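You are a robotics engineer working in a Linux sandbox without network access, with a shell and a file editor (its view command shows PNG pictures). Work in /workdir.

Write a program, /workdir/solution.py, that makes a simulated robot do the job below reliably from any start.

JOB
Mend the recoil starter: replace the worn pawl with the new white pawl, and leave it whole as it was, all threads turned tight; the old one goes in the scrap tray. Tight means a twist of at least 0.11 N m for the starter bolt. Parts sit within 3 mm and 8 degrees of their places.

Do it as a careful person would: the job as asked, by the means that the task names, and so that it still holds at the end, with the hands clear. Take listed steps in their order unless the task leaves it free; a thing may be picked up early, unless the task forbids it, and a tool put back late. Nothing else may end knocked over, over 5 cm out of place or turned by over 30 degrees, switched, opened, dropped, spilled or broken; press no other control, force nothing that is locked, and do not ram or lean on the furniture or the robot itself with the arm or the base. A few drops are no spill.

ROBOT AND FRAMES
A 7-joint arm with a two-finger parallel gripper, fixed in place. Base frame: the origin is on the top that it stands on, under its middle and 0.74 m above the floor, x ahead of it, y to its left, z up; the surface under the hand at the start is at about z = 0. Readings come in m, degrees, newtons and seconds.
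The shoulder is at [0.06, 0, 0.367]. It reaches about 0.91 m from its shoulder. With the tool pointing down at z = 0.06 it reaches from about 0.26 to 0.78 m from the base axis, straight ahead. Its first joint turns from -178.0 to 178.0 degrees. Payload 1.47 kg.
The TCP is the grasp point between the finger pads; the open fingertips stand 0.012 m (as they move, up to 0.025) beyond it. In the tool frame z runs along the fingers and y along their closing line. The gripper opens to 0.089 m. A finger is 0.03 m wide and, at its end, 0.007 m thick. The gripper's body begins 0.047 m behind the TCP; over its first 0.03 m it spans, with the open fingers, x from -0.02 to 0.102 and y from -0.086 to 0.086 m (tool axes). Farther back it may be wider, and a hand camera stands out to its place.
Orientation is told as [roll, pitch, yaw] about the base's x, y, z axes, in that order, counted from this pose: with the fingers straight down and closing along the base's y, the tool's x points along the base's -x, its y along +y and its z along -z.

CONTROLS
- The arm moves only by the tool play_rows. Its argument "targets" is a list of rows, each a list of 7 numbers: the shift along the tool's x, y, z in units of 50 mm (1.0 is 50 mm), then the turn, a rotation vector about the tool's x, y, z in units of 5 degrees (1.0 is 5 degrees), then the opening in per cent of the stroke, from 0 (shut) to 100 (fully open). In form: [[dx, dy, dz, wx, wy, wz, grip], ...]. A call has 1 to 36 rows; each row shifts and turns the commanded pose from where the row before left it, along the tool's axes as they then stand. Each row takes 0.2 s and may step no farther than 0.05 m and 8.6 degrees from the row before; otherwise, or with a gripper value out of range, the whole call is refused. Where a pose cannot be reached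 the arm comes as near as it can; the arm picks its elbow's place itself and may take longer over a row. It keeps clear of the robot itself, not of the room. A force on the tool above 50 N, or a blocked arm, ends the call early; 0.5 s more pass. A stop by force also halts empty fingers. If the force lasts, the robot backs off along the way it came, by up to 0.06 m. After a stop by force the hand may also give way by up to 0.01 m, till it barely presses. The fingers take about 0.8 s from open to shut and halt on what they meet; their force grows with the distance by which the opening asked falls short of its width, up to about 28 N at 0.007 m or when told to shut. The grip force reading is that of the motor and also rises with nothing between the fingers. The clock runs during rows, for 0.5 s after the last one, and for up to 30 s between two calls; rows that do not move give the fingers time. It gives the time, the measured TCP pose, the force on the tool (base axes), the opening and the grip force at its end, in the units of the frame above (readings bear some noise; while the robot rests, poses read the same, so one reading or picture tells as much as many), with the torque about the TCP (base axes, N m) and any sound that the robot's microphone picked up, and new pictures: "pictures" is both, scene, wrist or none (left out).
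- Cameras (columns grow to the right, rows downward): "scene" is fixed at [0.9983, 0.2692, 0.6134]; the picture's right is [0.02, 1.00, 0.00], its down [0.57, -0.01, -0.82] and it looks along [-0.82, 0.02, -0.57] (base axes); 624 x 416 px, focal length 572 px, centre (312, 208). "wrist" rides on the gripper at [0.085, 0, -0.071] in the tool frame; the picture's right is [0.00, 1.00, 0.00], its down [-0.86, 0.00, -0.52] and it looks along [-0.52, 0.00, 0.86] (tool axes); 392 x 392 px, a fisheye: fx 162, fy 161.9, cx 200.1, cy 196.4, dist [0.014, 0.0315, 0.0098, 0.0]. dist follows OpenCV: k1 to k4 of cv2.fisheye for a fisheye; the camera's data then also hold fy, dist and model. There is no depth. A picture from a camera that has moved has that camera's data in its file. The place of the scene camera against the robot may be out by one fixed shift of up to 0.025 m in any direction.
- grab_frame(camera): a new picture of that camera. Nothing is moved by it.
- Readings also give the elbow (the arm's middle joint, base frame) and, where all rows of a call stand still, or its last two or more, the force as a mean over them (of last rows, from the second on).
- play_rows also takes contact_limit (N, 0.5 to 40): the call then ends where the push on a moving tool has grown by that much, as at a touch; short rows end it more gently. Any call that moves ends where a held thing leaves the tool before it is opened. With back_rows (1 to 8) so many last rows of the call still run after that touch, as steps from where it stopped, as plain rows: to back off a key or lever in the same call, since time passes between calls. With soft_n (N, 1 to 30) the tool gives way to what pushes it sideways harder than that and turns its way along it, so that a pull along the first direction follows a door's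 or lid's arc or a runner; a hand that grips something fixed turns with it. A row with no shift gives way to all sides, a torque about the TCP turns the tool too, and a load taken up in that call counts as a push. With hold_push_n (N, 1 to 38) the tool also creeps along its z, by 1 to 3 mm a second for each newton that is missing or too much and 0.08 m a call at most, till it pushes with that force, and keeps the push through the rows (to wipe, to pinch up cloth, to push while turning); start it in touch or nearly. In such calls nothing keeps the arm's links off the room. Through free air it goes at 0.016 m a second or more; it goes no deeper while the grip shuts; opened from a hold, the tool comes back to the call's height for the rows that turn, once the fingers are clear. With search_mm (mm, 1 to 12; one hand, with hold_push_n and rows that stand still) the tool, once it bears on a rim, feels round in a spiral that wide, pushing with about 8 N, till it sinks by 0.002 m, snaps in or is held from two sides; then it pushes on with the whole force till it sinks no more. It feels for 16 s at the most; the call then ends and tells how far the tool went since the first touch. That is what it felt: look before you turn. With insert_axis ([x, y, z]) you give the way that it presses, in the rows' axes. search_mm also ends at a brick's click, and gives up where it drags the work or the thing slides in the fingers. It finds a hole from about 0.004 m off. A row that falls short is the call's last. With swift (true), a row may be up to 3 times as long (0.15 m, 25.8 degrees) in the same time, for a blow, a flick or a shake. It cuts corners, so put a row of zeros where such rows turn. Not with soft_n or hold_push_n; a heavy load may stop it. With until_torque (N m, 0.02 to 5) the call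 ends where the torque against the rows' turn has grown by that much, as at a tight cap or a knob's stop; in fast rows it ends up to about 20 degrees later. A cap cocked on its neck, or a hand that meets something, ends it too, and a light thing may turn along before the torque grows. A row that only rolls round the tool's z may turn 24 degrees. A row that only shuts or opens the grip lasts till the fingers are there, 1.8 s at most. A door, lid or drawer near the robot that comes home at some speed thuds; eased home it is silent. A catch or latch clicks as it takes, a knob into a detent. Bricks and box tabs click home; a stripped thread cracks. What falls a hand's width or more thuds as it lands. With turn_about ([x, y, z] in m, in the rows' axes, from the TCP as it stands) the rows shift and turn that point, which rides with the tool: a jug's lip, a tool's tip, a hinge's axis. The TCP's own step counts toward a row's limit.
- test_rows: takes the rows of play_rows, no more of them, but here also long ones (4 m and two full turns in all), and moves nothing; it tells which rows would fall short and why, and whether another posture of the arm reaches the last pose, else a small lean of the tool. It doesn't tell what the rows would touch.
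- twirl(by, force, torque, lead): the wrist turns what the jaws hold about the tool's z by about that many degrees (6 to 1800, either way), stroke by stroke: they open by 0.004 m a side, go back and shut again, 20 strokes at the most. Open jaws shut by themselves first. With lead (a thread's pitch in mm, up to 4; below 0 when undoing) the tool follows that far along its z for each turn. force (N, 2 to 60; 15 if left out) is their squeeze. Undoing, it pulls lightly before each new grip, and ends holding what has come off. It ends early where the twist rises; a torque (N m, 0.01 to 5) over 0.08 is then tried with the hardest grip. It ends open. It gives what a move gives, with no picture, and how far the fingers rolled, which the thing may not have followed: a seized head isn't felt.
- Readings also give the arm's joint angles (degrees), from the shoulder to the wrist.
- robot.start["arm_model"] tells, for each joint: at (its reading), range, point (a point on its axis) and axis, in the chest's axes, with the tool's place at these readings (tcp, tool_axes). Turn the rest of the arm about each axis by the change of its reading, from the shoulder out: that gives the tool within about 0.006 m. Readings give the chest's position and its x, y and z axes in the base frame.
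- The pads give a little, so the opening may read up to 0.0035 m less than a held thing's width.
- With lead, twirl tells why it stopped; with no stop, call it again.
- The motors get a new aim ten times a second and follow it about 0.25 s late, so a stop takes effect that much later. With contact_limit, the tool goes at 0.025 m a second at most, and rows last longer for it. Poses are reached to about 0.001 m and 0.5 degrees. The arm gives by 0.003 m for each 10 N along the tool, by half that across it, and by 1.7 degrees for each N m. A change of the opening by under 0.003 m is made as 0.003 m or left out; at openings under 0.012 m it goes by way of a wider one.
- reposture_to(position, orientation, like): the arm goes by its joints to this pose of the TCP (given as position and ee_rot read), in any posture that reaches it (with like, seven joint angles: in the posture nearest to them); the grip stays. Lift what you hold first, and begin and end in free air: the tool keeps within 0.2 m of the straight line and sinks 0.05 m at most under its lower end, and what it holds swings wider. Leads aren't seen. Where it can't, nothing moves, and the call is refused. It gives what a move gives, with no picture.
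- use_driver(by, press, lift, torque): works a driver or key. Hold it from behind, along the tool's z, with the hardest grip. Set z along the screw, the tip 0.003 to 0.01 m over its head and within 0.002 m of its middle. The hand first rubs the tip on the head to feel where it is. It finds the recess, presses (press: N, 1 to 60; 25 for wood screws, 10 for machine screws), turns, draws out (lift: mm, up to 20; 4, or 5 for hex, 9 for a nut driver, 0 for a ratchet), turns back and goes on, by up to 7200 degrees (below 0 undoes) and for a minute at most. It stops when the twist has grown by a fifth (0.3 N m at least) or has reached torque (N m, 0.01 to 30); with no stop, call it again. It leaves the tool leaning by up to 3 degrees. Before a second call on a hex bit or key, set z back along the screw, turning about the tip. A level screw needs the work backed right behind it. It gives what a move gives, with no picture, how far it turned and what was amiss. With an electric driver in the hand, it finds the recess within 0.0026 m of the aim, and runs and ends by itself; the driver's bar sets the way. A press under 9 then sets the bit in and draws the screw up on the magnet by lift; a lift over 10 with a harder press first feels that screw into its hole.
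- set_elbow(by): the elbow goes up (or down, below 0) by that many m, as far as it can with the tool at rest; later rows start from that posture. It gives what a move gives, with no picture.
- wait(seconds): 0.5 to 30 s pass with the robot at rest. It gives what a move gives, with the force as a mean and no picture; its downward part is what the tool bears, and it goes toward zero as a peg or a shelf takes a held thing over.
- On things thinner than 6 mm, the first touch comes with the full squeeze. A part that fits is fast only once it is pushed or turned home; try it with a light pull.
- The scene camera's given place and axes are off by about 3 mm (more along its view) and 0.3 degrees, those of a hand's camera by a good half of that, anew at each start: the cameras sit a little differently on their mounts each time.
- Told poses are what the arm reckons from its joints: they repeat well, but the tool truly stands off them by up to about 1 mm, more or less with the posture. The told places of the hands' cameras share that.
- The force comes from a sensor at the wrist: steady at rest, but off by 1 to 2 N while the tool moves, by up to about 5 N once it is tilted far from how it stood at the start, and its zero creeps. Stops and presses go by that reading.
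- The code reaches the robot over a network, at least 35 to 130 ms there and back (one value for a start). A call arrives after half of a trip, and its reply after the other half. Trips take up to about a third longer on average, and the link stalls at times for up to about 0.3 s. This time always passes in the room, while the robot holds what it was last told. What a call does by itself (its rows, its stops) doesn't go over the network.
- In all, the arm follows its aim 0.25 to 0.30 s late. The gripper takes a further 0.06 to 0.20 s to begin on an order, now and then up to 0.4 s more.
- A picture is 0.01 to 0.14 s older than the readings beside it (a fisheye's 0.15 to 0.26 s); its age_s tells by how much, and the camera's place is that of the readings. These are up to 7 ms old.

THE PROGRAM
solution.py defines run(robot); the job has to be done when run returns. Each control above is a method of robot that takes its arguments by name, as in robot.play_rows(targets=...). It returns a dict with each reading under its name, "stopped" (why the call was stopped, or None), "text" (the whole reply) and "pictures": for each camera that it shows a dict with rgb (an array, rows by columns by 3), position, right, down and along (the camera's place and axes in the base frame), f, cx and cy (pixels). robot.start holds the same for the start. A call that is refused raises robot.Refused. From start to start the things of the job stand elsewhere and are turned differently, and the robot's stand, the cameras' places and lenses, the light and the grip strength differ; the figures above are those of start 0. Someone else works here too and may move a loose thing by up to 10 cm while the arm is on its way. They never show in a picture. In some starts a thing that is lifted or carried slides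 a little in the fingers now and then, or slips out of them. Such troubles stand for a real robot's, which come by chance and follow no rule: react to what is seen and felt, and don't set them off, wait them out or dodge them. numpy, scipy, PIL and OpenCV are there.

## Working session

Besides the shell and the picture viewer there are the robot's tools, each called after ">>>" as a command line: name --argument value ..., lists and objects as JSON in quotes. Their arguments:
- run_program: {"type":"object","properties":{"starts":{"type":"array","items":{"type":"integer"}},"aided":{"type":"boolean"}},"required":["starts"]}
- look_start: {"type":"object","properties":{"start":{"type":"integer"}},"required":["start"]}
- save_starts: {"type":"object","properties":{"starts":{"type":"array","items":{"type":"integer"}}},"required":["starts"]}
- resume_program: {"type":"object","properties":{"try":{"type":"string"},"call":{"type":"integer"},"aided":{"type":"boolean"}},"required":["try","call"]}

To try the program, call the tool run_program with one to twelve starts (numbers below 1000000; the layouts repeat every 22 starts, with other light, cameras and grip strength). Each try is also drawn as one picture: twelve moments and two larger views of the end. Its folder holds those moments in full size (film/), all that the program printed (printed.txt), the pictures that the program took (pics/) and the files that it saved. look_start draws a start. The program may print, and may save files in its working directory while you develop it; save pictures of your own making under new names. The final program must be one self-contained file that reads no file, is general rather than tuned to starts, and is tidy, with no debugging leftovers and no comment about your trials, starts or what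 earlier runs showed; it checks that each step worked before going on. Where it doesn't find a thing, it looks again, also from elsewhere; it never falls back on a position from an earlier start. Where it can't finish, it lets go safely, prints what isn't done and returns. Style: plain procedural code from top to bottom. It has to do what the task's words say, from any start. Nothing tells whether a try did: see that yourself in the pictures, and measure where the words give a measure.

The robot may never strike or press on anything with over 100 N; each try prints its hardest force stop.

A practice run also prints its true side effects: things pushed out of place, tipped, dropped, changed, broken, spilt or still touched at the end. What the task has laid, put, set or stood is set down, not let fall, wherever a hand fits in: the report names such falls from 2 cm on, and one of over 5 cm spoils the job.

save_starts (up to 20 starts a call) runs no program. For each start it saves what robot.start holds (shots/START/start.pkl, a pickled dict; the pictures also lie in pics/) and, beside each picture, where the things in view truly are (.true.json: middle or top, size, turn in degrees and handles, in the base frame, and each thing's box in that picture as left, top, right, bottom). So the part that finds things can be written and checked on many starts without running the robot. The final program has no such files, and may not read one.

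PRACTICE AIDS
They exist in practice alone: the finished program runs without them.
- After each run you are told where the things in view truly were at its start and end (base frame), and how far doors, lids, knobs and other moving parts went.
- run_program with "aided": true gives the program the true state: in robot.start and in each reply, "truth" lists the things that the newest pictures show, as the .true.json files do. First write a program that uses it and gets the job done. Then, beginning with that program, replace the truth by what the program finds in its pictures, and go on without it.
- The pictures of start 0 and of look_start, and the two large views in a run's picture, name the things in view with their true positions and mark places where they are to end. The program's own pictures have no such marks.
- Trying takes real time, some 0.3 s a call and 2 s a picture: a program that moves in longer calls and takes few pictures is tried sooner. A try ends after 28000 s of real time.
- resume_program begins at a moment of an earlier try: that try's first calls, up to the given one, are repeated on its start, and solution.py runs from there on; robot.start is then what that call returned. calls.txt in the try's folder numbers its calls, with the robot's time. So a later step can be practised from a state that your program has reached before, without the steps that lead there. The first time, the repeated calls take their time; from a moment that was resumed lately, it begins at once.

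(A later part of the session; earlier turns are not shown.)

```bash
cd /workdir && cat src/p3_plan.py src/p4_hands.py
```

```text
# ---------------------------------------------------------------- keeping clear

def edge_points(corners, spacing):
    """Points along the top outline of a convex piece."""
    hull = cv2.convexHull(np.float32(corners[:, :2]))[:, 0]
    hull = np.vstack([hull, hull[:1]])
    run = np.r_[0, np.cumsum(np.linalg.norm(np.diff(hull, axis=0), axis=1))]
    at = np.linspace(0, run[-1], int(run[-1] / spacing) + 4)
    return np.c_[np.interp(at, run, hull[:, 0]), np.interp(at, run, hull[:, 1]), np.full(len(at), corners[:, 2].max())]


def obstacles(job, without=()):
    """Points on all that the hand must not touch."""
    extras = {"starter": [box(0.013, 0.042, 0.03) + [HANDLE_OUT, 0, 0], disc(0.06, REEL_TOP), disc(0.044, 0.047),
                          disc(0.017, 0.062), disc(0.008, SEATS["bolt"] + BOLT_LENGTH)],
              "block": [box(0.013, 0.016, BLOCK_TOP)], "plate": [disc(HUB_WIDTH / 2, 0.013)]}
    points = [job["fixed"]]
    for name, pose in job["things"].items():
        if name not in without:
            points += [edge_points(placed(pose, piece), 0.006) for piece in shape_of(name)[0] + extras.get(name, [])]
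    return np.vstack(points)


def clearance(job, poses, width, without=()):
    """For each pose, how far the hand and its load are from anything else."""
    tip, half = tip_reach(width), width / 2
    boxes = [((-FINGER_HALF, half, tip - 0.02), (FINGER_HALF, half + 0.008, tip)),
             ((-FINGER_HALF, half, tip - 0.05), (FINGER_HALF, half + 0.018, tip - 0.016)),
             ((-0.02, 0, -0.05), (0.02, half + 0.042, tip - 0.04)),
             ((-0.025, 0, -0.1), (0.03, 0.086, -0.047)),
             ((0, 0, -0.15), (0.105, 0.035, -0.047)),
             ((-0.045, 0, -0.3), (0.05, 0.06, -0.09))]
    if job["held"]:
        load = np.vstack(shape_of(job["held"][0])[0]) @ job["held"][2].T + job["held"][1]
        boxes.append((load.min(0) * [1, 0, 1], load.max(0)))
    low, high = np.array(boxes).transpose(1, 0, 2)
    points, gaps = obstacles(job, without), []
    for pose in np.atleast_2d(poses):
        own = (points - pose[:3]) @ hand_axes(*pose[3:])
        own[:, 1] = abs(own[:, 1])
        own = own[(abs(own[:, 0]) < 0.16) & (own[:, 1] < 0.14), None]
        outside = np.maximum(low - own, own - high)
        gap = np.linalg.norm(np.maximum(outside, 0), axis=-1) + np.minimum(outside.max(-1), 0)
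        gap[:, 3:6] -= 0.008
        gaps.append(gap.min(initial=0.05))
    return np.array(gaps)


def easiest(job, plans, width, without=(), extra=0.0):
    """Index of the plan (one pose or several) that is best in reach and clearest."""
    plans = np.array(plans).reshape(len(plans), -1, 5)
    _, cost, wrists, _ = postures(job, plans.reshape(-1, 5))
    cost, wrists = cost.reshape(plans.shape[:2]).sum(1) + extra, wrists.reshape(len(plans), -1, 1, 3)
    best, least = None, np.inf
    for index in np.argsort(cost):
        if cost[index] >= least:
            break
        gap = min(clearance(job, plans[index], np.broadcast_to(width, len(plans))[index], without).min(),
                  np.linalg.norm(wrists[index] - job["fixed"], axis=-1).min() - 0.08)
        total = cost[index] + 6 * max(1 - gap / 0.012, 0) ** 2 + 20 * (gap < 0.001)
        if total < least:
            best, least = index, total
    if best is None:
        raise Trouble("a place is out of reach")
    return best


def travel(job, pose):
    """Up, across at the lowest clear height, and down to the pose.  The hand goes across upright if it can."""
    start, ways = pose_now(job), []
    for z in np.arange(max(start[2], pose[2], 0.04), 0.37, 0.01):
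        way = [np.r_[end[:2], z, end[3], lean] for end, lean in ((start, start[4]), (start, 0), (pose, 0), (pose, pose[4]))]
        upright = np.isfinite(postures(job, way[1:3])[1]) & (abs(wrap(pose[3] - start[3])) > 15)
        way = [station for station, kept in zip(way, (True, *upright, True)) if kept]
        path = [step for a, b in zip(way, way[1:]) for step in leg(a, b, 0.02, 8)]
        ways.append((clearance(job, path, job["width"]).min(), way))
        if ways[-1][0] > 0.01:
            break
    way = [start] + max(ways, key=lambda way: way[0])[1] + [pose]
    corners = [b for a, b in zip(way, way[1:]) if abs(b - a).max() > 0.001 for _ in range(2)]
    stopped = go(job, *corners, pose, rest=1)
    if stopped:
        raise Trouble("the arm was stopped on its way: " + stopped)
    raise_elbow(job)
    job["no force"] = job["no force"] + job["force"]
    if np.linalg.norm(job["place"] - pose[:3]) > 0.004:
        raise Trouble("a place is out of reach")


def free_places(job, radius, spacing):
    """Places on the bare bench with that much room around them."""
    room = ndimage.distance_transform_edt(job["bare"]) * MAP_CELL
    stride = round(spacing / MAP_CELL)
    places = job["grid"][::stride, ::stride][room[::stride, ::stride] > radius]
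    gaps = np.linalg.norm(places[:, None, :2] - obstacles(job)[:, :2], axis=-1).min(1)
    return places[gaps > radius]


def edge_risk(job, places):
    """How much less a place is liked because a part dropped there might go over the edge of the bench."""
    return 50 * np.maximum(0.13 - on_grid(job["grid"], job["inland"], places), 0)


def stances(place, leans=(0,)):
    """Headings all round, with leans, for working at a place."""
    return [(bearing(place) + heading, lean) for lean in leans for heading in range(-150, 151, 15)]


# ---------------------------------------------------------------- looking

def look_down_on(job, place, heading=None, height=0.17):
    """A hand picture with the camera straight above a place."""
    heading = pose_now(job)[3] - bearing(job["aim"]) + bearing(place) if heading is None else heading
    poses = np.array([pose_for(at_height(place, height + more), CAMERA, *stance)
                      for more in (0, 0.04, 0.1) for stance in stances(place, (0, -15, -30, 15))])
    extra = abs(wrap(poses[:, 3] - heading)) / 120 + abs(poses[:, 4]) / 25 + 20 * poses[:, 2]
    travel(job, poses[easiest(job, poses, job["width"], extra=extra)])
    return hand_picture(job)


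def on_bench(job, name, found):
    """The marks that lie on the bench and not within another thing."""
    def possible(pose):
        around = pose[:3] + disc(abs(shape_of(name)[0][0][:, :2]).max() + 0.03, 0)
        taken = any(cv2.pointPolygonTest(cv2.convexHull(np.float32(placed(place, shape_of(other)[0][0])[:, :2])),
                                         tuple(pose[:2]), True) > -0.002
                    for other, place in job["things"].items() if other in ("starter", "tray", "block") and other != name)
        return on_grid(job["grid"], job["bench"], around).mean() > 0.3 and not taken
    return [mark for mark in found if possible(mark[1])]


def recognise(job, name, pictures, middle, half):
    """The pose of a thing on the bench near `middle`, or None."""
    found = on_bench(job, name, marks(pictures, name, middle, half, LYING.get(name, 0)))
    pose, share = best_fit(pictures, name, [mark for mark in found[:4] if mark[0] > SURE[name][0]])
    return pose if share > SURE[name][1] else None


def find(job, name, heading=None):
    """Look at a thing from above: where it last was, else wherever something like it shows."""
    height = {"starter": 0.21, "tray": 0.24}.get(name, 0.17)
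    leads, tried = [job["things"][name]] if name in job["things"] else [], []
    for search in range(4):
        for lead in leads:
            if all(np.linalg.norm(lead[:2] - other[:2]) > 0.04 for other in tried) and in_reach(lead):
                tried.append(lead)
                for _ in range(3):
                    pose = recognise(job, name, [look_down_on(job, lead, heading, height)], lead, 0.14)
                    if pose is None:
                        break
                    job["things"][name] = pose
                    if np.linalg.norm(pose[:2] - lead[:2]) < 0.02:
                        return pose
                    lead = pose
        views = job["survey"] if search == 0 and not tried else survey_pictures(job, job["middle"], (search - 1) * 25)
        found = [on_bench(job, name, marks(pictures, name, job["middle"], 0.55, LYING.get(name, 0)))[:2]
                 for pictures in (views, [scene_picture(job)])]
        leads = [pose for _, pose in sorted(found[0] + found[1], key=lambda mark: -mark[0])]
    raise Trouble(f"the {name} is not to be seen")


def hover(job, name, pose_by):
    """Go to a pose that hangs on where a thing is, and look again from there.  Gives its pose and the picture."""
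    for _ in range(4):
        old = job["things"][name]
        travel(job, pose_by(old))
        picture = hand_picture(job)
        guess = np.r_[old[:3], starter_turn([picture], old), 0] if name == "starter" else old
        pose, share = fit_shape([picture], name, guess, FREE[name] + (2,) * (name == "starter"))
        seen = share > SURE[name][1]
        pose = pose if seen else find(job, name)
        pose[3] = old[3] + wrap(pose[3] - old[3], ALIKE[name])
        job["things"][name] = pose
        if seen and np.linalg.norm(pose[:2] - old[:2]) < 0.004:
            return pose, picture
    raise Trouble(f"the {name} is not where it seems to be")


def in_reach(place):
    return 0.1 < np.linalg.norm(place[:2] - SHOULDER[:2]) < 0.87


def survey_pictures(job, middle, aside=0, shifts=((0, 0),)):
    """Hand pictures from high above the work, facing two ways."""
    facing = bearing(middle) + aside
    place = SHOULDER + toward(facing) * np.clip(np.linalg.norm(middle[:2] - SHOULDER[:2]), 0.35, 0.55)
    pictures = []
    for heading in sorted((facing - 45, facing + 45), key=lambda heading: abs(wrap(heading - pose_now(job)[3]))):
        for shift in shifts:
            travel(job, np.r_[place[:2] + shift, SURVEY_HEIGHT, heading, 0])
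            pictures.append(hand_picture(job))
    return pictures


def first_look(job):
    """The rough middle of the work: between the starter and the tray."""
    go(job, np.r_[job["aim"][:2], max(job["aim"][2], SURVEY_HEIGHT), pose_now(job)[3], 0], rest=2)
    raise_elbow(job)
    for facing in (90, 0, -90, None):
        pictures = [scene_picture(job), hand_picture(job)]
        best = [max([mark for picture in pictures for mark in marks([picture], name, SHOULDER, 0.75)],
                    key=lambda mark: mark[0], default=(0, None)) for name in ("starter", "tray")]
        if best[0][0] > SURE["starter"][0]:
            near = best[1][0] > SURE["tray"][0] and np.linalg.norm(best[1][1][:2] - best[0][1][:2]) < 0.55
            return (best[0][1] + best[int(near)][1])[:3] / 2
        if facing is not None:
            travel(job, np.r_[job["aim"], bearing(job["aim"]) + facing, 0])
    raise Trouble("the starter is not to be seen")


def learn_mount(job):
    """Learn how the hand camera truly sits, from four views of the starter that have to agree."""
    for _ in range(3):
        starter, views = job["things"]["starter"], []
        place = SHOULDER + toward(bearing(starter)) * max(np.linalg.norm(starter[:2] - SHOULDER[:2]), 0.24)
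        side = 1 if wrap(pose_now(job)[3] - bearing(job["aim"])) > 0 else -1
        for facing, z in ((120, 0.15), (40, 0.1), (-40, 0.15), (-120, 0.1)):
            travel(job, np.r_[place[:2], z, bearing(starter) + side * facing, 0])
            views.append(hand_picture(job))
        starter = best_fit(views[-2:], "starter", marks(views[-2:], "starter", starter, 0.14)[:1])[0]
        if starter is None:
            break
        job["things"]["starter"] = starter
        starter, share = fit_shape(views, "starter", np.r_[starter, np.zeros(6)], (0, 1, 3, *range(5, 11)))
        if share > 0.7:
            job["things"]["starter"], job["mount"] = starter[:5], starter[5:]
            return
    raise Trouble("the views of the starter do not agree")


def survey(job):
    """Find the things, the free bench and the leaflet."""
    job["middle"] = first_look(job)
    pictures = survey_pictures(job, job["middle"], shifts=((0, 0), (0.05, 0), (0, 0.05)))
    starter, share = best_fit(pictures[-1:], "starter", marks(pictures[-3:], "starter", job["middle"], 0.4)[:1])
    if share < 0.3:
        raise Trouble("the starter is not to be seen")
    job["grid"] = level_grid(at_height(job["middle"], 0), 0.65, MAP_CELL)
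    job["bare"] = bare_bench(pictures, job["grid"], starter)
    high = np.vstack([high_points(pictures[:3]), high_points(pictures[3:])])
    board, job["leaflet"] = leaning_board(high, job["grid"], job["bare"])
    job["fixed"] = np.vstack([job["fixed"], board])
    unseen = ~mosaic(pictures, job["grid"])[1] & (job["grid"] @ job["leaflet"][:3] + job["leaflet"][3] < 0)
    top = cv2.fillConvexPoly(np.uint8(job["bare"]), cv2.convexHull(np.int32(np.argwhere(job["bare"].T))), 1)
    job["bench"], job["inland"] = top | unseen, ndimage.distance_transform_edt(top) * MAP_CELL
    job["things"]["starter"] = starter
    learn_mount(job)
    job["survey"] = [remounted(picture, job["mount"]) for picture in pictures]
    for name in ("tray", "block"):
        pose = recognise(job, name, job["survey"], job["middle"], 0.55)
        job["things"][name] = find(job, name) if pose is None else pose


# ---------------------------------------------------------------- taking and putting

def low_grip(place, heading, lean, width):
    """The pose that shuts the fingers on something at `place`, their lowest corner at its height."""
    side = -1 if lean >= 0 else 1
    ahead = -side * np.interp(abs(lean), [0, 20, 45, 65], [-FINGER_HALF, -0.006, 0, 0.0035])
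    return pose_for(place + ahead * toward(heading), [side * FINGER_HALF, 0, tip_reach(width)], heading, lean)


def lowest_tip(job):
    """Height of the lowest corner of the fingers."""
    return job["place"][2] + tip_reach(job["width"]) * job["axes"][2, 2] - FINGER_HALF * abs(job["axes"][2, 0])


def shut_on(job, name, pose, width, slack=0.0025):
    """Shut the fingers, check that the thing is between them, and note how it sits in the hand."""
    set_opening(job, 0)
    if abs(job["width"] - width) > slack:
        raise Trouble(f"the {name} is not in the fingers")
    job["things"].pop(name, None)
    job["held"] = [name, (pose[:3] - job["place"]) @ job["axes"] * [1, 0, 1], job["axes"].T @ thing_axes(pose)]


def take_from_bench(job, name, pose, grip, width):
    """From just above: touch the bench with the fingertips, ease off, shut and lift."""
    go(job, raised(grip, 0.018))
    if not go(job, raised(grip, -0.005), step=0.003, contact_limit=3) or lowest_tip(job) > 0.003:
        raise Trouble(f"the fingers do not come down beside the {name}")
    bench = lowest_tip(job)
    go(job, raised(pose_now(job), 0.001 + (tip_reach(job["width"]) - tip_reach(width)) * job["axes"][2, 2]))
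    shut_on(job, name, raised(pose, bench), width)
    lift(job, 0.015)


def lift(job, height):
    width = job["width"]
    if go(job, raised(pose_now(job), height), step=0.006) or job["width"] < width - 0.004:
        raise Trouble(f"the {job['held'][0]} slipped from the fingers")


def carrying(job, place, heading, lean=0.0):
    """The pose that brings the held thing's origin to a place."""
    return pose_for(place[:3], job["held"][1], heading, lean)


def held_pose(job):
    _, point, axes = job["held"]
    axes = job["axes"] @ axes
    return np.r_[job["place"] + job["axes"] @ point, np.degrees(np.arctan2(-axes[0, 1], axes[1, 1])),
                 np.degrees(np.arctan2(axes[2, 0], axes[2, 2]))]


def let_go(job, rise=0.025, spare=0.012):
    """Open a little and rise.  Gives the pose in which the thing was left."""
    pose = held_pose(job)
    job["held"] = None
    set_opening(job, job["width"] + spare)
    go(job, raised(pose_now(job), rise), step=0.01)
    return pose


def set_down(job, pose):
    """Lower the held thing till it touches, about at that pose of the hand, and let it go."""
    name = job["held"][0]
    travel(job, raised(pose, 0.01))
    if not feel_down(job, 0.018):
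        raise Trouble(f"nothing bears the {name}")
    job["things"][name] = let_go(job)


# ---------------------------------------------------------------- turning the new pawl over

def choose_station(job):
    """A free place, and a heading along which the hand can lie low behind it."""
    starter, plane = job["things"]["starter"], job["leaflet"]
    options = [(place, bearing(place) + side * facing) for place in free_places(job, 0.04, 0.024)
               for side in (-1, 1) for facing in range(45, 136, 15)
               if 0.28 < np.linalg.norm(place[:2] - SHOULDER[:2]) < 0.66]
    options = [(place, heading) for place, heading in options
               if (place - 0.35 * toward(heading)) @ plane[:3] + plane[3] < -0.05]
    plans = [[low_grip(place + shift * toward(heading), heading, lean, PAWL_LENGTH)
              for shift, lean in ((-0.012, LOW_LEAN), (0.012, 0))] for place, heading in options]
    extra = [2 * np.linalg.norm(place[:2] - starter[:2]) + edge_risk(job, place)[0] for place, _ in options]
    if not options:
        raise Trouble("there is no room to turn the pawl over")
    return options[easiest(job, plans, PAWL_LENGTH + 0.04, ("pawl",), extra)]


def pawl_grips(pawl):
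    """Ways to take a lying pawl from above: (pose of the hand, width, how much less it is liked)."""
    grips, tip = [], toward(pawl[3] + 90)
    for lean in (0, -15, 15, -28, 28, 40):
        for facing in (0, 180):
            for shift in (0, -0.006, 0.006, -0.011, 0.011) if lean == 0 else (0,):
                place = at_height(pawl, 0) + shift * toward(pawl[3])
                grips.append((low_grip(place, pawl[3] + facing, lean, PAWL_LENGTH), PAWL_LENGTH,
                              2 + abs(lean) / 30 + 60 * abs(shift)))
            if wrap(pawl[4] - 180) == 0 or lean == 0:
                place = at_height(pawl, 0) + (-0.004 if pawl[4] == 180 else 0.009) * tip
                grips.append((low_grip(place, pawl[3] + 90 + facing, lean, PAWL_WIDTH), PAWL_WIDTH, abs(lean) / 30))
    return grips


def best_pawl_grip(job, name, pawl):
    grips = pawl_grips(pawl)
    poses, widths, extra = (np.array(column) for column in zip(*grips))
    return grips[easiest(job, poses, widths + 0.012, (name,), extra)][:2]


def take_pawl(job, pawl, grip, width):
    set_opening(job, width + 0.012)
    travel(job, raised(grip, 0.035))
    take_from_bench(job, "pawl", pawl, grip, width)


def flat_grip(pawl):
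    """The grip with the hand lying low: by the middle to roll the pawl, by its top to fit it."""
    behind = PAWL_THICK / 2 if pawl[4] == 90 else 0
    return low_grip(at_height(pawl, 0) - behind * toward(pawl[3]), pawl[3], LOW_LEAN, PAWL_LENGTH)


def ready_pawl(job):
    """Get the new pawl onto its straight side, where the hand can take it with the peg pointing ahead."""
    for _ in range(8):
        pawl = find(job, "pawl", job["things"].get("pawl", [None] * 4)[3])
        place, heading = job["station"]
        if np.linalg.norm(pawl[:2] - place[:2]) > 0.018 or abs(wrap(pawl[3] - heading)) > 12:
            grip, width = best_pawl_grip(job, "pawl", pawl)
            take_pawl(job, pawl, grip, width)
            turns = np.array([0, -60, 60, -120, 120])
            poses = [carrying(job, at_height(place, pawl[2]), grip[3] + heading - pawl[3] + off, grip[4]) for off in turns]
            set_down(job, poses[easiest(job, poses, width + 0.012, extra=abs(turns) / 6)])
        elif pawl[4] != 90:
            take_pawl(job, pawl, flat_grip(pawl), PAWL_LENGTH)
            set_down(job, carrying(job, at_height(place, 0.008), heading))
        else:
            return pawl
    raise Trouble("the new pawl does not come to lie right")
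```

```bash
cd /workdir && cat src/p5_job.py dev/dbg0.py dev/e13.py dev/e14.py dev/env.py dev/mos.py
```

```text
# ---------------------------------------------------------------- the parts and their places

def pawl_seat(starter, side):
    """The pose of the pawl on one side of the reel (0 or 180 degrees from the handle)."""
    reel = starter + [0, 0, 0, side, 0]
    return np.r_[placed(reel, [PEG_OUT, -PEG_END[1], REEL_TOP + PAWL_THICK / 2]), reel[3:]]


def top_grip(name, pose, heading):
    """The pose of the upright hand that holds the bolt, the washer or the plate."""
    width, tips = GRIPS[name]
    return np.r_[pose[:3] + (tips + tip_reach(width)) * UP, heading, 0]


def easy_heading(job, name, pose, without):
    poses = [top_grip(name, pose, heading) for heading, _ in stances(pose[:3])]
    return poses[easiest(job, poses, GRIPS[name][0] + 0.014, without)][3]


def flats_heading(bolt, facing):
    """The heading nearest to `facing` at which the fingers meet two flats of the bolt."""
    return facing + wrap(bolt[3] + 30 - facing, 60)


def come_down(job, name, grip):
    """Bring the open fingers down on both sides of a thing."""
    go(job, raised(grip, 0.012), step=0.01)
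    if go(job, grip, step=0.003, contact_limit=4) and job["place"][2] > grip[2] + 0.002:
        raise Trouble(f"the fingers do not come down beside the {name}")


def fit_in(job, mouth, depth):
    """Lower the held thing into its place, which it just meets at the pose `mouth`; peck round about if it stands on the rim."""
    rings = ((0.0, 360), (0.0009, 60), (0.0, 360), (0.0018, 36), (0.0027, 30))
    for offset in [radius * toward(angle) for radius, gap in rings for angle in range(0, 360, gap)]:
        above = raised(mouth, 0.004) + np.r_[offset, 0, 0]
        go(job, np.r_[job["aim"][:2], max(job["aim"][2], above[2]), above[3:]], above, step=0.005, rest=1)
        feel_down(job, depth + 0.007, step=0.0015)
        if job["place"][2] < mouth[2] - 0.6 * depth:
            return
    raise Trouble(f"the {job['held'][0]} does not go into its place")


def park(job):
    """Set the held thing down on free bench near the starter."""
    name, starter = job["held"][0], job["things"]["starter"]
    radius = abs(shape_of(name)[0][0][:, :2]).max()
    places = [place for place in free_places(job, radius + 0.02, 0.016)
              if np.linalg.norm(place - job["station"][0]) > radius + 0.07]
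    poses = [carrying(job, place, bearing(place)) for place in places]
    if not poses:
        raise Trouble(f"there is no room for the {name}")
    extra = 5 * np.linalg.norm(places - starter[:3], axis=1) + 0.3 * edge_risk(job, places)
    set_down(job, poses[easiest(job, poses, job["width"] + 0.03, extra=extra)])


# ---------------------------------------------------------------- the steps

def regrip(job, bolt, facing):
    """Let go of the bolt and roll the hand back for the next stroke."""
    set_opening(job, 0.028)
    grip = top_grip("bolt", bolt, flats_heading(bolt, bearing(bolt[:3]) + facing))
    back = wrap(pose_now(job)[3] - bearing(bolt[:3])) - wrap(grip[3] - bearing(bolt[:3]))
    if abs(back) > 5:
        spin(job, back, job["aim"][2] - grip[2], pace=24)
    if np.linalg.norm(job["aim"] - grip[:3]) > 0.0003:
        go(job, grip)


def stroke(job, bolt, angle, **options):
    """Shut on the bolt and turn it, bearing down so that the starter stays put.  Updates `bolt`."""
    set_opening(job, 0)
    if abs(job["width"] - BOLT_FLATS) > 0.003:
        raise Trouble("the bolt is not in the fingers")
    start, height, lead = pose_now(job), job["place"][2], PITCH * angle / 360
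    stopped = spin(job, angle, lead, press=PRESS, **options)
    turned = angle / 2 + wrap(start[3] - pose_now(job)[3] - angle / 2)
    bolt[2:4] = bolt[2] - PITCH * turned / 360, pose_now(job)[3] + 30
    return stopped


def unscrew_bolt(job):
    """Turn the bolt out, stroke by stroke, till a light pull meets no resistance."""
    def grip_by(starter):
        bolt = raised(starter, SEATS["bolt"])
        return top_grip("bolt", bolt, flats_heading(bolt, bearing(bolt[:3]) - SWING / 2))

    set_opening(job, 0.03)
    starter, _ = hover(job, "starter", lambda starter: raised(grip_by(starter), 0.03))
    come_down(job, "bolt", grip_by(starter))
    bolt = raised(starter, SEATS["bolt"])
    for _ in range(18):
        if stroke(job, bolt, -SWING):
            raise Trouble("the bolt does not turn")
        if bolt[2] > starter[2] + SEATS["bolt"] + 0.007:
            for pull in (0.002, 0.004):
                go(job, raised(top_grip("bolt", bolt, pose_now(job)[3]), pull), rest=2)
                if job["force"][2] < -1.5:
                    break
            else:
                shut_on(job, "bolt", raised(bolt, pull), BOLT_FLATS)
                lift(job, 0.02)
                return
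            go(job, raised(pose_now(job), -pull))
        regrip(job, bolt, -SWING / 2)
    raise Trouble("the bolt does not come free")


def stand_bolt(job):
    """Stand the held bolt in the hole of the block."""
    def mouth_by(block):
        return carrying(job, placed(block, BLOCK_HOLE), heading)

    heading = easy_heading(job, "bolt", np.r_[placed(job["things"]["block"], BLOCK_HOLE * [1, 1, 0.3]), 0, 0], ("block",))
    block, _ = hover(job, "block", lambda block: raised(mouth_by(block), 0.03))
    fit_in(job, mouth_by(block), 0.011)
    job["things"]["bolt"] = let_go(job)


def take_off(job, name):
    """Lift the washer or the plate off the post and lay it on the bench."""
    def grip_by(starter):
        return top_grip(name, raised(starter, SEATS[name]), bearing(starter[:3]))

    set_opening(job, GRIPS[name][0] + 0.014)
    starter, _ = hover(job, "starter", lambda starter: raised(grip_by(starter), 0.035))
    come_down(job, name, grip_by(starter))
    shut_on(job, name, raised(starter, SEATS[name]), GRIPS[name][0])
    lift(job, POST_TOP - SEATS[name] + 0.006)
    park(job)


def worn_side(job):
    """On which side of the reel the brown pawl sits."""
    starter = job["things"]["starter"]
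    picture = look_down_on(job, starter, height=0.18)
    spots = np.array([placed(pawl_seat(starter, side), [(0, y, PAWL_THICK / 2) for y in (-0.012, -0.006, 0, 0.006)])
                      for side in (0, 180)])
    brown = np.median(np.log(sample(picture, picture["rgb"], spots) + 8) @ TINTS["worn pawl"], 1)
    if abs(brown[0] - brown[1]) < 0.25:
        raise Trouble("the worn pawl cannot be told from the good one")
    return 180 * int(np.argmax(brown))


def scrap_pawl(job):
    """Draw the worn pawl out by its sides, clear of the post, and set it down in the tray."""
    def grip_by(starter):
        seat = pawl_seat(starter, job["side"])
        return pose_for(placed(seat, [-0.0003, 0.0135, -0.0028]), [0, 0, tip_reach(PAWL_WIDTH)],
                        bearing(seat[:3]) + wrap(seat[3] + 91.5 - bearing(seat[:3]), 180))

    job["side"] = worn_side(job)
    set_opening(job, PAWL_WIDTH + 0.009)
    starter, _ = hover(job, "starter", lambda starter: raised(grip_by(starter), 0.045))
    come_down(job, "worn pawl", grip_by(starter))
    shut_on(job, "worn pawl", pawl_seat(starter, job["side"]), PAWL_WIDTH)
    lift(job, 0.02)
    tray = find(job, "tray")
    poses = [carrying(job, at_height(tray, 0.02), *stance) for stance in stances(tray[:3], (0, 15, -15, 30, -30, 45))]
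    set_down(job, poses[easiest(job, poses, job["width"] + 0.014, extra=abs(np.array(poses)[:, 4]) / 30)])


def fit_pawl(job):
    """Take the new pawl by its top and put its peg into the empty hole of the reel."""
    def mouth_by(starter):
        seat = pawl_seat(starter, job["side"])
        return carrying(job, raised(seat, -PEG_END[2] - PAWL_THICK / 2), seat[3], LOW_LEAN - 90)

    pawl = ready_pawl(job)
    take_pawl(job, pawl, flat_grip(pawl), PAWL_LENGTH)
    starter, _ = hover(job, "starter", lambda starter: raised(mouth_by(starter), 0.035))
    fit_in(job, mouth_by(starter), 0.007)
    let_go(job, 0.04, 0.008)


def put_back(job, name):
    """Take the plate or the washer from the bench and lay it over the post, turned as it was."""
    def mouth_by(starter):
        return carrying(job, raised(starter, POST_TOP), starter[3] + turned)

    width = GRIPS[name][0]
    set_opening(job, width + 0.014)
    pose, _ = hover(job, name, lambda pose: raised(top_grip(name, pose, bearing(pose[:3])), 0.05))
    grip = top_grip(name, pose, bearing(pose[:3]))
    if name == "washer":
        take_from_bench(job, name, pose, grip, width)
    else:
        come_down(job, name, grip)
        shut_on(job, name, pose, width)
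        lift(job, 0.015)
    turned = grip[3] - pose[3]
    starter, _ = hover(job, "starter", lambda starter: raised(mouth_by(starter), 0.02))
    fit_in(job, mouth_by(starter), POST_TOP - SEATS[name])
    let_go(job, 0.04)


def insert_bolt(job):
    """Take the bolt from the block and stand it in the post."""
    def grip_by(block):
        bolt = np.r_[placed(block, BLOCK_HOLE) - 0.011 * UP, job["things"]["bolt"][3:]]
        return top_grip("bolt", bolt, flats_heading(bolt, heading))

    def mouth_by(starter):
        return carrying(job, raised(starter, POST_TOP), bearing(starter[:3]) + SWING / 2)

    heading = easy_heading(job, "bolt", job["things"]["bolt"], ("block", "bolt"))
    set_opening(job, 0.03)
    block, _ = hover(job, "block", lambda block: raised(grip_by(block), 0.04))
    grip = grip_by(block)
    come_down(job, "bolt", grip)
    shut_on(job, "bolt", np.r_[placed(block, BLOCK_HOLE) - 0.011 * UP, grip[3] + 30, 0], BOLT_FLATS)
    lift(job, 0.018)
    starter, _ = hover(job, "starter", lambda starter: raised(mouth_by(starter), 0.015))
    fit_in(job, mouth_by(starter), 0.013)


def tighten_bolt(job):
    """Turn the bolt in till it bears, then nip it up in small steps, reading the twist after each."""
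    starter, bolt = job["things"]["starter"], held_pose(job)
    job["held"], bolt[:2] = None, starter[:2]
    for _ in range(24):
        regrip(job, bolt, SWING / 2)
        slack = job["reply"]["moment"][2]
        if not stroke(job, bolt, SWING, pace=12, until_torque=0.06):
            continue
        go(job, raised(pose_now(job), -1.4 * PRESS), step=0.003)
        for _ in range(8):
            spin(job, 4, pace=2)
            twist = job["reply"]["moment"][2] - slack
            if twist > TWIST:
                break
        bolt[3] = pose_now(job)[3] + 30
        go(job, np.r_[job["aim"][:2], job["place"][2], pose_now(job)[3:]], step=0.003)
        if twist > TWIST:
            say("TIGHT", twist, bolt)
            set_opening(job, 0.028)
            go(job, raised(pose_now(job), 0.05))
            return
    raise Trouble("the bolt does not come tight")


# ---- debug harness
import functools, pickle, time, traceback
np.set_printoptions(suppress=True, linewidth=200, precision=4)
LOG = open('log.txt', 'w'); TRUTH = []
def say(*a): print(*a, file=LOG, flush=True)
def short(job, tag=''):
    r = job['reply']
    say('   ', tag, r['time'], r['position'], np.round(pose_now(job)[3:], 1), 'err', np.round((job['place'] - job['aim']) * 1000, 1), 'F', r['contact_force'], 'M', r['moment'][2], 'w', r['width'], 'q', np.round(r['joint angles']).astype(int).tolist(), (r['stopped'] or '')[:70])
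class Spy:
    def __init__(s, r): s.r = r; s.start = r.start; s.Refused = r.Refused; s.n = 0
    def __getattr__(s, k):
        def f(**kw):
            r = getattr(s.r, k)(**kw); s.n += 1
            if k == 'grab_frame' and r.get('truth'): TRUTH[:] = r['truth']
            return r
        return f
def tr(job, *names):
    job['robot'].grab_frame(camera='wrist')
    for t in TRUTH:
        if any(n in t['name'] for n in names): say('    T', t['name'], t.get('centre'), t['yaw'], t.get('tilt'), t.get('foot_top_z'))
def brief(v):
    if isinstance(v, (str, int, bool, type(None))): return str(v)
    if isinstance(v, float): return '%.4f' % v
    if isinstance(v, np.ndarray): return str(v) if v.size < 12 else '..'
    if isinstance(v, tuple): return '(' + ', '.join(brief(x) for x in v) + ')'
    return '.'
def trace(*names, state=False):
    def wrapit(name, fn):
        def g(*a, **k):
            if not state: say('#%d' % JOB[0]['robot'].n, name, *[brief(x) for x in a if not isinstance(x, dict)])
            r = fn(*a, **k)
            if state: short(JOB[0], '#%d ' % JOB[0]['robot'].n + name + str(list(k.values()) or ''))
            elif r is not None: say('   =', name, brief(r))
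            return r
        return g
    for n in names:
        if n in globals(): globals()[n] = wrapit(n, globals()[n])
JOB = []
_begin = begin
def begin(robot):
    JOB[:] = [_begin(Spy(robot))]; return JOB[0]
def save(job, tag):
    pickle.dump({k: v for k, v in job.items() if k not in ('robot', 'reply')}, open('job_%s.pkl' % tag, 'wb')); say('SAVED', tag, 'call', job['robot'].n)
trace('play', 'set_opening', 'spin', state=True)
trace('find', 'recognise', 'first_look', 'choose_station', 'take_from_bench', 'set_down', 'let_go', 'shut_on', 'sight', 'fit_in', 'see_held', 'see_seated')
def resume(robot, path, call):
    job = begin(robot); now = dict(job)
    job.update(pickle.load(open('/workdir/' + path, 'rb')))
    job['robot'].n = call; job['reply'] = now['reply']
    return job
def retry(job, step, *a):
    for _ in range(3):
        try: return step(job, *a)
        except Trouble as t:
            say('TROUBLE', t); job['held'] = None; tr(job, ''); go(job, raised(pose_now(job), 0.03))
    raise Trouble('gave up')
trace('hover','worn_side','come_down','park')
def run(robot):
    job = begin(robot); job['strokes'] = 0
    try:
        survey(job); say(job['things'], job['mount']); save(job, 'survey')
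        job['station'] = choose_station(job)
        retry(job, ready_pawl); save(job, 'ready')
        unscrew_bolt(job); tr(job, 'bolt', 'recoil'); stand_bolt(job); save(job, 'bolt'); tr(job, 'bolt', 'block')
        retry(job, take_off, 'washer'); tr(job, 'washer'); retry(job, take_off, 'plate'); save(job, 'open'); tr(job, 'plate')
        retry(job, scrap_pawl); save(job, 'scrap'); tr(job, 'worn')
        retry(job, fit_pawl); save(job, 'fit'); tr(job, 'white', 'recoil')
        look_down_on(job, job['things']['starter'], height=0.18)
        put_back(job, 'plate'); tr(job, 'plate', 'white'); put_back(job, 'washer'); save(job, 'closed'); tr(job, 'washer')
        insert_bolt(job); save(job, 'inserted'); tr(job, 'bolt')
        tighten_bolt(job); tr(job, ''); print('DONE')
    except Exception as e:
        say(traceback.format_exc()); print(repr(e)); tr(job, '')
def run(robot):
    job = resume(robot, 'keep/j/018_4_ins.pkl', 221)
    lead, starter = PITCH * SWING / 360, job["things"]["starter"]
    bolt = held_pose(job)
    job["held"] = None
    set_opening(job, 0.028)
    bolt[:2] = starter[:2]
    go(job, top_grip("bolt", bolt, pose_now(job)[3]))
    for _ in range(24):
        set_opening(job, 0)
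        go(job, raised(pose_now(job), -0.006), step=0.003)
        stopped = spin(job, SWING, lead, pace=12, until_torque=0.06)
        bolt[2] -= lead
        tr(job, "bolt", "recoil")
        if stopped:
            job['aim'] = job['place']
            go(job, raised(pose_now(job), -0.008), step=0.003)
            for k in range(14):
                spin(job, 4, pace=2); tr(job, "bolt", "recoil"); say(job['reply'].get('sound'), [l for l in job['reply']['text'].split('\n') if 'sound' in l or 'heard' in l])
                if job['reply']['moment'][2] > 0.36: break
            go(job, raised(pose_now(job), 0.002), step=0.003)
        go(job, raised(pose_now(job), 0.006), step=0.003)
        set_opening(job, 0.028)
        if stopped:
            break
        spin(job, -SWING, job["aim"][2] - top_grip("bolt", bolt, 0)[2], pace=24)
    go(job, raised(pose_now(job), 0.05))
import pickle, sys, time, glob, json
exec(''.join(open(f).read() for f in sorted(glob.glob('/workdir/src/p*.py'))))
from viz import tile
import viz
def data(s): return pickle.load(open('/workdir/keep/d/%d.pkl' % s, 'rb'))
ALL = sorted(int(f.split('/')[-1][:-4]) for f in glob.glob('/workdir/keep/d/*.pkl'))
def crop(p, c, half, scale, gain=1):
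    u, v = np.round(project(p, c)).astype(int)
    im = cv2.getRectSubPix(np.ascontiguousarray(p['rgb'][:, :, ::-1]), (2*half+1, 2*half+1), (float(u), float(v)))
    im = cv2.resize(im, None, fx=scale, fy=scale, interpolation=cv2.INTER_CUBIC)
    return cv2.convertScaleAbs(im, alpha=gain), lambda P: (project(p, P) - [u - half, v - half] + 0.5) * scale - 0.5
def loadpic(f, mount=np.zeros(6)):
    p = remounted(viz.load(f), mount); p['clear'] = np.ones(p['rgb'].shape[:2], np.uint8); return p
np.set_printoptions(suppress=True, linewidth=200, precision=4)
def handpic(f, mount, w=0.089):
    p=loadpic(f,mount)
    ax=np.array([p['right'],p['down'],p['along']]).T@np.array([[0,1,0],[-.857,0,-.515],[-.515,0,.857]])
    p['clear']=clear_view(p,p['position']-ax@CAMERA,ax,w); return p
def overlay(p, items, centre, half, scale, gain=1.5):
    im, to = crop(p, centre, half, scale, gain)
    for name, pose, col in items:
        pts,_ = silhouette(p,*shape_of(name),np.array(pose,float))
        for u in to(placed(np.array(pose,float),pts)): cv2.circle(im,tuple(np.round(u*8).astype(int).tolist()),8,col,-1,cv2.LINE_AA,3)
    return im
import sys, cv2, numpy as np
# mos.py out scale cols crop(x0,y0,x1,y1 or -) files...
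out, sc, cols, crop = sys.argv[1], float(sys.argv[2]), int(sys.argv[3]), sys.argv[4]
ims=[]
for f in sys.argv[5:]:
    im=cv2.imread(f)
    if crop!='-':
        x0,y0,x1,y1=map(int,crop.split(',')); im=im[y0:y1,x0:x1]
    im=cv2.resize(im,None,fx=sc,fy=sc,interpolation=cv2.INTER_CUBIC if sc>=1 else cv2.INTER_AREA)
    cv2.putText(im,'/'.join(f.split('/')[-3::2])[:-4],(3,14),0,0.45,(0,255,255),1)
    ims.append(im)
H=max(i.shape[0] for i in ims);W=max(i.shape[1] for i in ims)
ims=[cv2.copyMakeBorder(i,0,H-i.shape[0],0,W-i.shape[1],0) for i in ims]
while len(ims)%cols: ims.append(np.zeros_like(ims[0]))
cv2.imwrite(out,np.vstack([np.hstack(ims[i:i+cols]) for i in range(0,len(ims),cols)]))
```

View /workdir/start0/pics/000_scene.png

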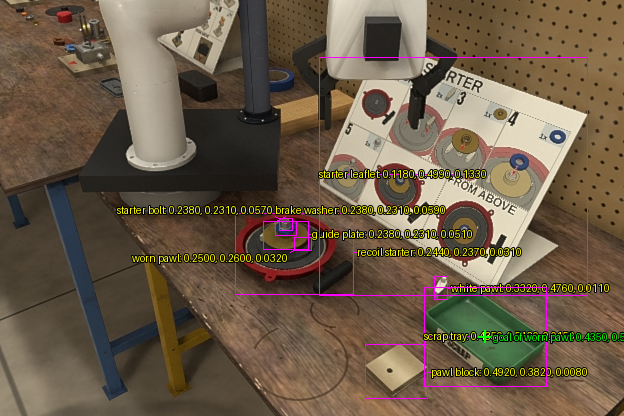

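```bash
cd /workdir && ls runs/021_start19 runs/021_start19/pics | head -30; for s in 3 7 13 18; do echo == $s; grep -n "TROUBLE\|SAVED\|Trouble" runs/021_start$s/log.txt | head -20; done
```

```text
runs/021_start19:
calls.txt
film
film.png
job_ready.pkl
job_survey.pkl
log.txt
pics
printed.txt
solution.py

runs/021_start19/pics:
000_scene.json
000_scene.png
000_wrist.json
000_wrist.png
002_scene.json
002_scene.png
003_wrist.json
003_wrist.png
006_wrist.json
006_wrist.png
008_wrist.json
008_wrist.png
010_wrist.json
010_wrist.png
013_wrist.json
013_wrist.png
015_wrist.json
015_wrist.png
== 3
19:SAVED survey call 23
71:SAVED ready call 58
136:SAVED bolt call 115
176:SAVED open call 140
203:SAVED scrap call 156
229:SAVED fit call 173
278:SAVED closed call 205
305:    raise Trouble(f"the {name} is not in the fingers")
306:<run_path>.Trouble: the bolt is not in the fingers
== 7
19:SAVED survey call 23
50:TROUBLE the arm was stopped on its way: stopped in row 11: the arm was blocked; the commanded pose is now the measured one
69:TROUBLE the arm was stopped on its way: stopped in row 12: the arm was blocked; the commanded pose is now the measured one
88:TROUBLE the arm was stopped on its way: stopped in row 13: the arm was blocked; the commanded pose is now the measured one
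105:    raise Trouble('gave up')
106:<run_path>.Trouble: gave up
== 13
19:SAVED survey call 24
32:TROUBLE the fingers do not come down beside the pawl
55:TROUBLE the fingers do not come down beside the pawl
78:TROUBLE the fingers do not come down beside the pawl
96:    raise Trouble('gave up')
97:<run_path>.Trouble: gave up
== 18
19:SAVED survey call 23
32:TROUBLE the fingers do not come down beside the pawl
59:TROUBLE the arm was stopped on its way: stopped in row 10: the held thing left the tool; the commanded pose is now the measured one
76:TROUBLE the arm was stopped on its way: stopped in row 36: the force on the tool passed its limit at 64 N (the readings are from after the stop); the commanded pose is now the measured one
85:    raise Trouble('gave up')
86:<run_path>.Trouble: gave up
```

```bash
cd /workdir && sed -n 18,52p runs/021_start7/log.txt | cut -c1-260; echo; sed -n 18,45p runs/021_start13/log.txt | cut -c1-260
```

```text
{'starter': array([  0.3709,   0.2521,   0.    , 395.1531,   0.    ]), 'tray': array([ 0.4979,  0.5107,  0.    , 30.4647,  0.    ]), 'block': array([ 0.5429,  0.3749,  0.    , 30.2715,  0.    ])} [ 0.0007  0.0034 -0.001  -0.0034  0.0006  0.0024]
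SAVED survey call 23
#23 choose_station
   = choose_station ([0.354 0.394 0.   ], -51.7300)
#23 find pawl None
    #25 play 53.2 [0.6602, 0.3033, 0.0985] [153.1  -0. ] err [ 0.3 -0.2 -0.4] F [0.1, -0.1, 0.2] M -0.01 w 0.0888 q [19, 58, 13, 69, -14, 55, -120] 
#26 recognise pawl . [ 0.584   0.342   0.0057 75.      0.    ] 0.1400
   = recognise [  0.5762   0.3242   0.0057 263.0049 180.    ]
   = find [  0.5762   0.3242   0.0057 263.0049 180.    ]
    #27 set_opening 55.3 [0.6602, 0.3033, 0.0987] [153.1  -0. ] err [ 0.3 -0.2 -0.2] F [0.1, -0.1, 0.0] M 0.0 w 0.048 q [19, 58, 13, 69, -14, 55, -120] 
    #28 play 59.4 [0.5748, 0.3131, 0.0587] [83.  0.] err [-0.  -0.2 -0.7] F [-0.1, 0.0, 0.1] M 0.0 w 0.048 q [31, 48, 0, 94, 0, 38, -52] 
#28 take_from_bench pawl [  0.5762   0.3242   0.0057 263.0049 180.    ] [  0.5748   0.3133   0.0245 443.0049   0.    ] 0.0360
    #29 play 60.3 [0.575, 0.3136, 0.043] [83.  0.] err [0.1 0.3 0.4] F [0.1, -0.1, 0.0] M 0.0 w 0.048 q [31, 50, 0, 93, 0, 37, -52] 
    #30 play[3] 62.6 [0.5755, 0.3138, 0.0233] [83.  0.] err [0.6 0.4 0.2] F [-0.1, -0.1, 0.8] M -0.01 w 0.048 q [31, 53, 0, 92, 0, 36, -52] stopped in row 8: the force on the tool changed by as much as was aske
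    #31 play 63.5 [0.575, 0.3135, 0.0254] [83.  0.] err [ 0.1  0.1 -0. ] F [0.4, -0.2, 0.0] M -0.01 w 0.048 q [31, 52, 0, 92, 0, 36, -52] 
#31 shut_on pawl [  0.5762   0.3242   0.0058 263.0049 180.    ] 0.0360
    #32 set_opening 64.8 [0.5751, 0.3135, 0.0254] [83.  0.] err [ 0.2  0.1 -0. ] F [0.0, 0.0, 0.4] M 0.0 w 0.036 q [31, 52, 0, 92, 0, 36, -52] 
    #33 play 66.1 [0.5743, 0.3132, 0.0401] [83.  0.] err [-0.5 -0.2 -0.3] F [0.5, -0.1, -0.1] M -0.01 w 0.036 q [31, 50, 0, 93, 0, 37, -51] 
#33 set_down [  0.3606   0.3856   0.0253 128.27     0.    ]
    #34 play 70.2 [0.3608, 0.3855, 0.0354] [128.2   0. ] err [ 0.1 -0.1  0.1] F [0.1, -0.1, 0.3] M 0.0 w 0.036 q [42, 37, 9, 122, -14, 22, -66] 
    #35 play[3.0] 72.3 [0.3607, 0.3855, 0.0252] [128.2   0. ] err [ 0.  -0.1 -0. ] F [0.2, 0.0, 0.3] M 0.0 w 0.036 q [42, 38, 8, 122, -14, 21, -66] stopped in row 8: the force on the tool changed by as much as was aske
#35 let_go
    #36 set_opening 73.6 [0.3607, 0.3855, 0.0251] [128.2   0. ] err [ 0.  -0.1 -0.1] F [0.2, -0.1, 0.0] M -0.01 w 0.0476 q [42, 38, 8, 122, -14, 21, -66] 
    #37 play 74.9 [0.3609, 0.3854, 0.0504] [128.2   0. ] err [ 0.2 -0.1  0.2] F [0.4, 0.3, 0.0] M -0.01 w 0.0476 q [41, 34, 10, 123, -13, 24, -66] 
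   = let_go [  0.3541   0.394    0.0057 -51.8951 179.9   ]
#37 find pawl -51.8951
    #38 play 81.8 [0.3011, 0.4615, 0.0994] [-51.7   0. ] err [-0.3  0.7  0.3] F [0.3, 0.1, 0.2] M 0.0 w 0.0476 q [83, 33, -21, 116, 20, 35, 100] 
#39 recognise pawl . [  0.3541   0.394    0.0057 -51.8951 179.9   ] 0.1400
   = recognise [  0.3538   0.3941   0.0057 309.0595 180.    ]
   = find [  0.3538   0.3941   0.0057 309.0595 180.    ]
    #40 set_opening 83.2 [0.301, 0.4615, 0.0994] [-51.7   0. ] err [-0.4  0.7  0.3] F [0.2, -0.1, 0.3] M 0.0 w 0.0476 q [83, 33, -21, 116, 20, 35, 100] 
    #41 play 86.0 [0.3468, 0.4038, 0.1009] [-50.9  65. ] err [0.7 0.1 1.6] F [1.0, 0.7, 1.1] M -0.17 w 0.0476 q [107, 67, -42, 88, -13, 76, 130] stopped in row 11: the arm was blocked; the commanded pose is now the 
TROUBLE the arm was stopped on its way: stopped in row 11: the arm was blocked; the commanded pose is now the measured one
    T recoil starter [0.377, 0.257, 0.031] 35.0 0 [0.0, 0.061]
    T white pawl [0.353, 0.394, 0.011] 128.0 180 [0.0, 0.022]

{'starter': array([  0.3232,  -0.4144,   0.    , 402.7627,   0.    ]), 'tray': array([  0.2314,  -0.1364,   0.    , 163.1374,   0.    ]), 'block': array([  0.2559,   0.0672,   0.    , 124.3444,   0.    ])} [ 0.0003  0.0016  0.0023 -0.0005  0.0088  0.0028]
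SAVED survey call 24
#24 choose_station
   = choose_station ([ 0.352 -0.242  0.   ], -159.6508)
#24 find pawl None
    #27 play 57.2 [0.2347, 0.1294, 0.0788] [-121.8   15. ] err [-0.9 -0.7 -0.6] F [0.1, -0.2, 0.0] M 0.01 w 0.0888 q [50, 2, -11, 167, -10, 25, 170] 
#28 recognise pawl . [ 0.202   0.076   0.0057 15.      0.    ] 0.1400
   = recognise [  0.2001   0.0922   0.0057 199.5715 180.    ]
   = find [  0.2001   0.0922   0.0057 199.5715 180.    ]
    #29 set_opening 59.4 [0.2348, 0.1295, 0.0788] [-121.8   15. ] err [-0.8 -0.6 -0.6] F [0.0, 0.2, 0.1] M 0.02 w 0.0477 q [50, 2, -11, 167, -10, 25, 170] 
    #30 play 66.4 [0.1998, 0.092, 0.0622] [ 19.6 -15. ] err [-0.3 -0.2 -0.3] F [0.2, -0.1, -0.2] M 0.01 w 0.0477 q [125, -14, -110, 173, -40, 22, 36] 
#30 take_from_bench pawl [  0.2001   0.0922   0.0057 199.5715 180.    ] [  0.2002   0.0922   0.0275 379.5715 -15.    ] 0.0360
    #31 play 67.2 [0.1993, 0.092, 0.0441] [ 19.6 -15. ] err [-0.8 -0.2 -1.2] F [0.3, 0.2, -0.4] M 0.01 w 0.0477 q [147, -18, -135, 171, -50, 18, 43] 
    #32 play[3] 68.3 [0.1995, 0.0919, 0.0422] [ 19.6 -15. ] err [-0.5 -0.2  0.5] F [-0.6, 0.0, 1.8] M 0.0 w 0.0477 q [148, -18, -137, 170, -52, 18, 44] stopped in row 3: the force on the tool changed by as much as was aske
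TROUBLE the fingers do not come down beside the pawl
    T recoil starter [0.329, -0.409, 0.031] 43.0 0 [0.0, 0.061]
    T white pawl [0.2, 0.092, 0.011] 18.0 180 [0.0, 0.022]
    T guide plate [0.323, -0.414, 0.051] 43.0 0 [0.044, 0.057]
    T brake washer [0.323, -0.414, 0.059] 43.0 0 [0.057, 0.062]
    T worn pawl [0.336, -0.386, 0.032] 43.0 0 [0.022, 0.043]
    T scrap None 163.0 None None
    T pawl block [0.256, 0.066, 0.008] 124.0 0 [0.0, 0.016]
    T scrap tray [0.231, -0.138, 0.015] 163.0 0 [0.0, 0.03]
    T stabilizer bottle [0.166, 0.403, 0.04] 104.0 0 [0.0, 0.079]
    T label feeder [-0.013, 0.435, 0.038] 104.0 0 [0.0, 0.075]
    T air filter box [0.24, 0.499, 0.016] 108.0 0 [0.0, 0.032]
    #34 play 69.5 [0.1995, 0.0918, 0.0723] [ 19.6 -15. ] err [-0.4 -0.3  0.5] F [0.1, 0.0, -0.2] M 0.02 w 0.0477 q [106, -11, -88, 175, -29, 24, 28] 
#34 find pawl 199.5715
```

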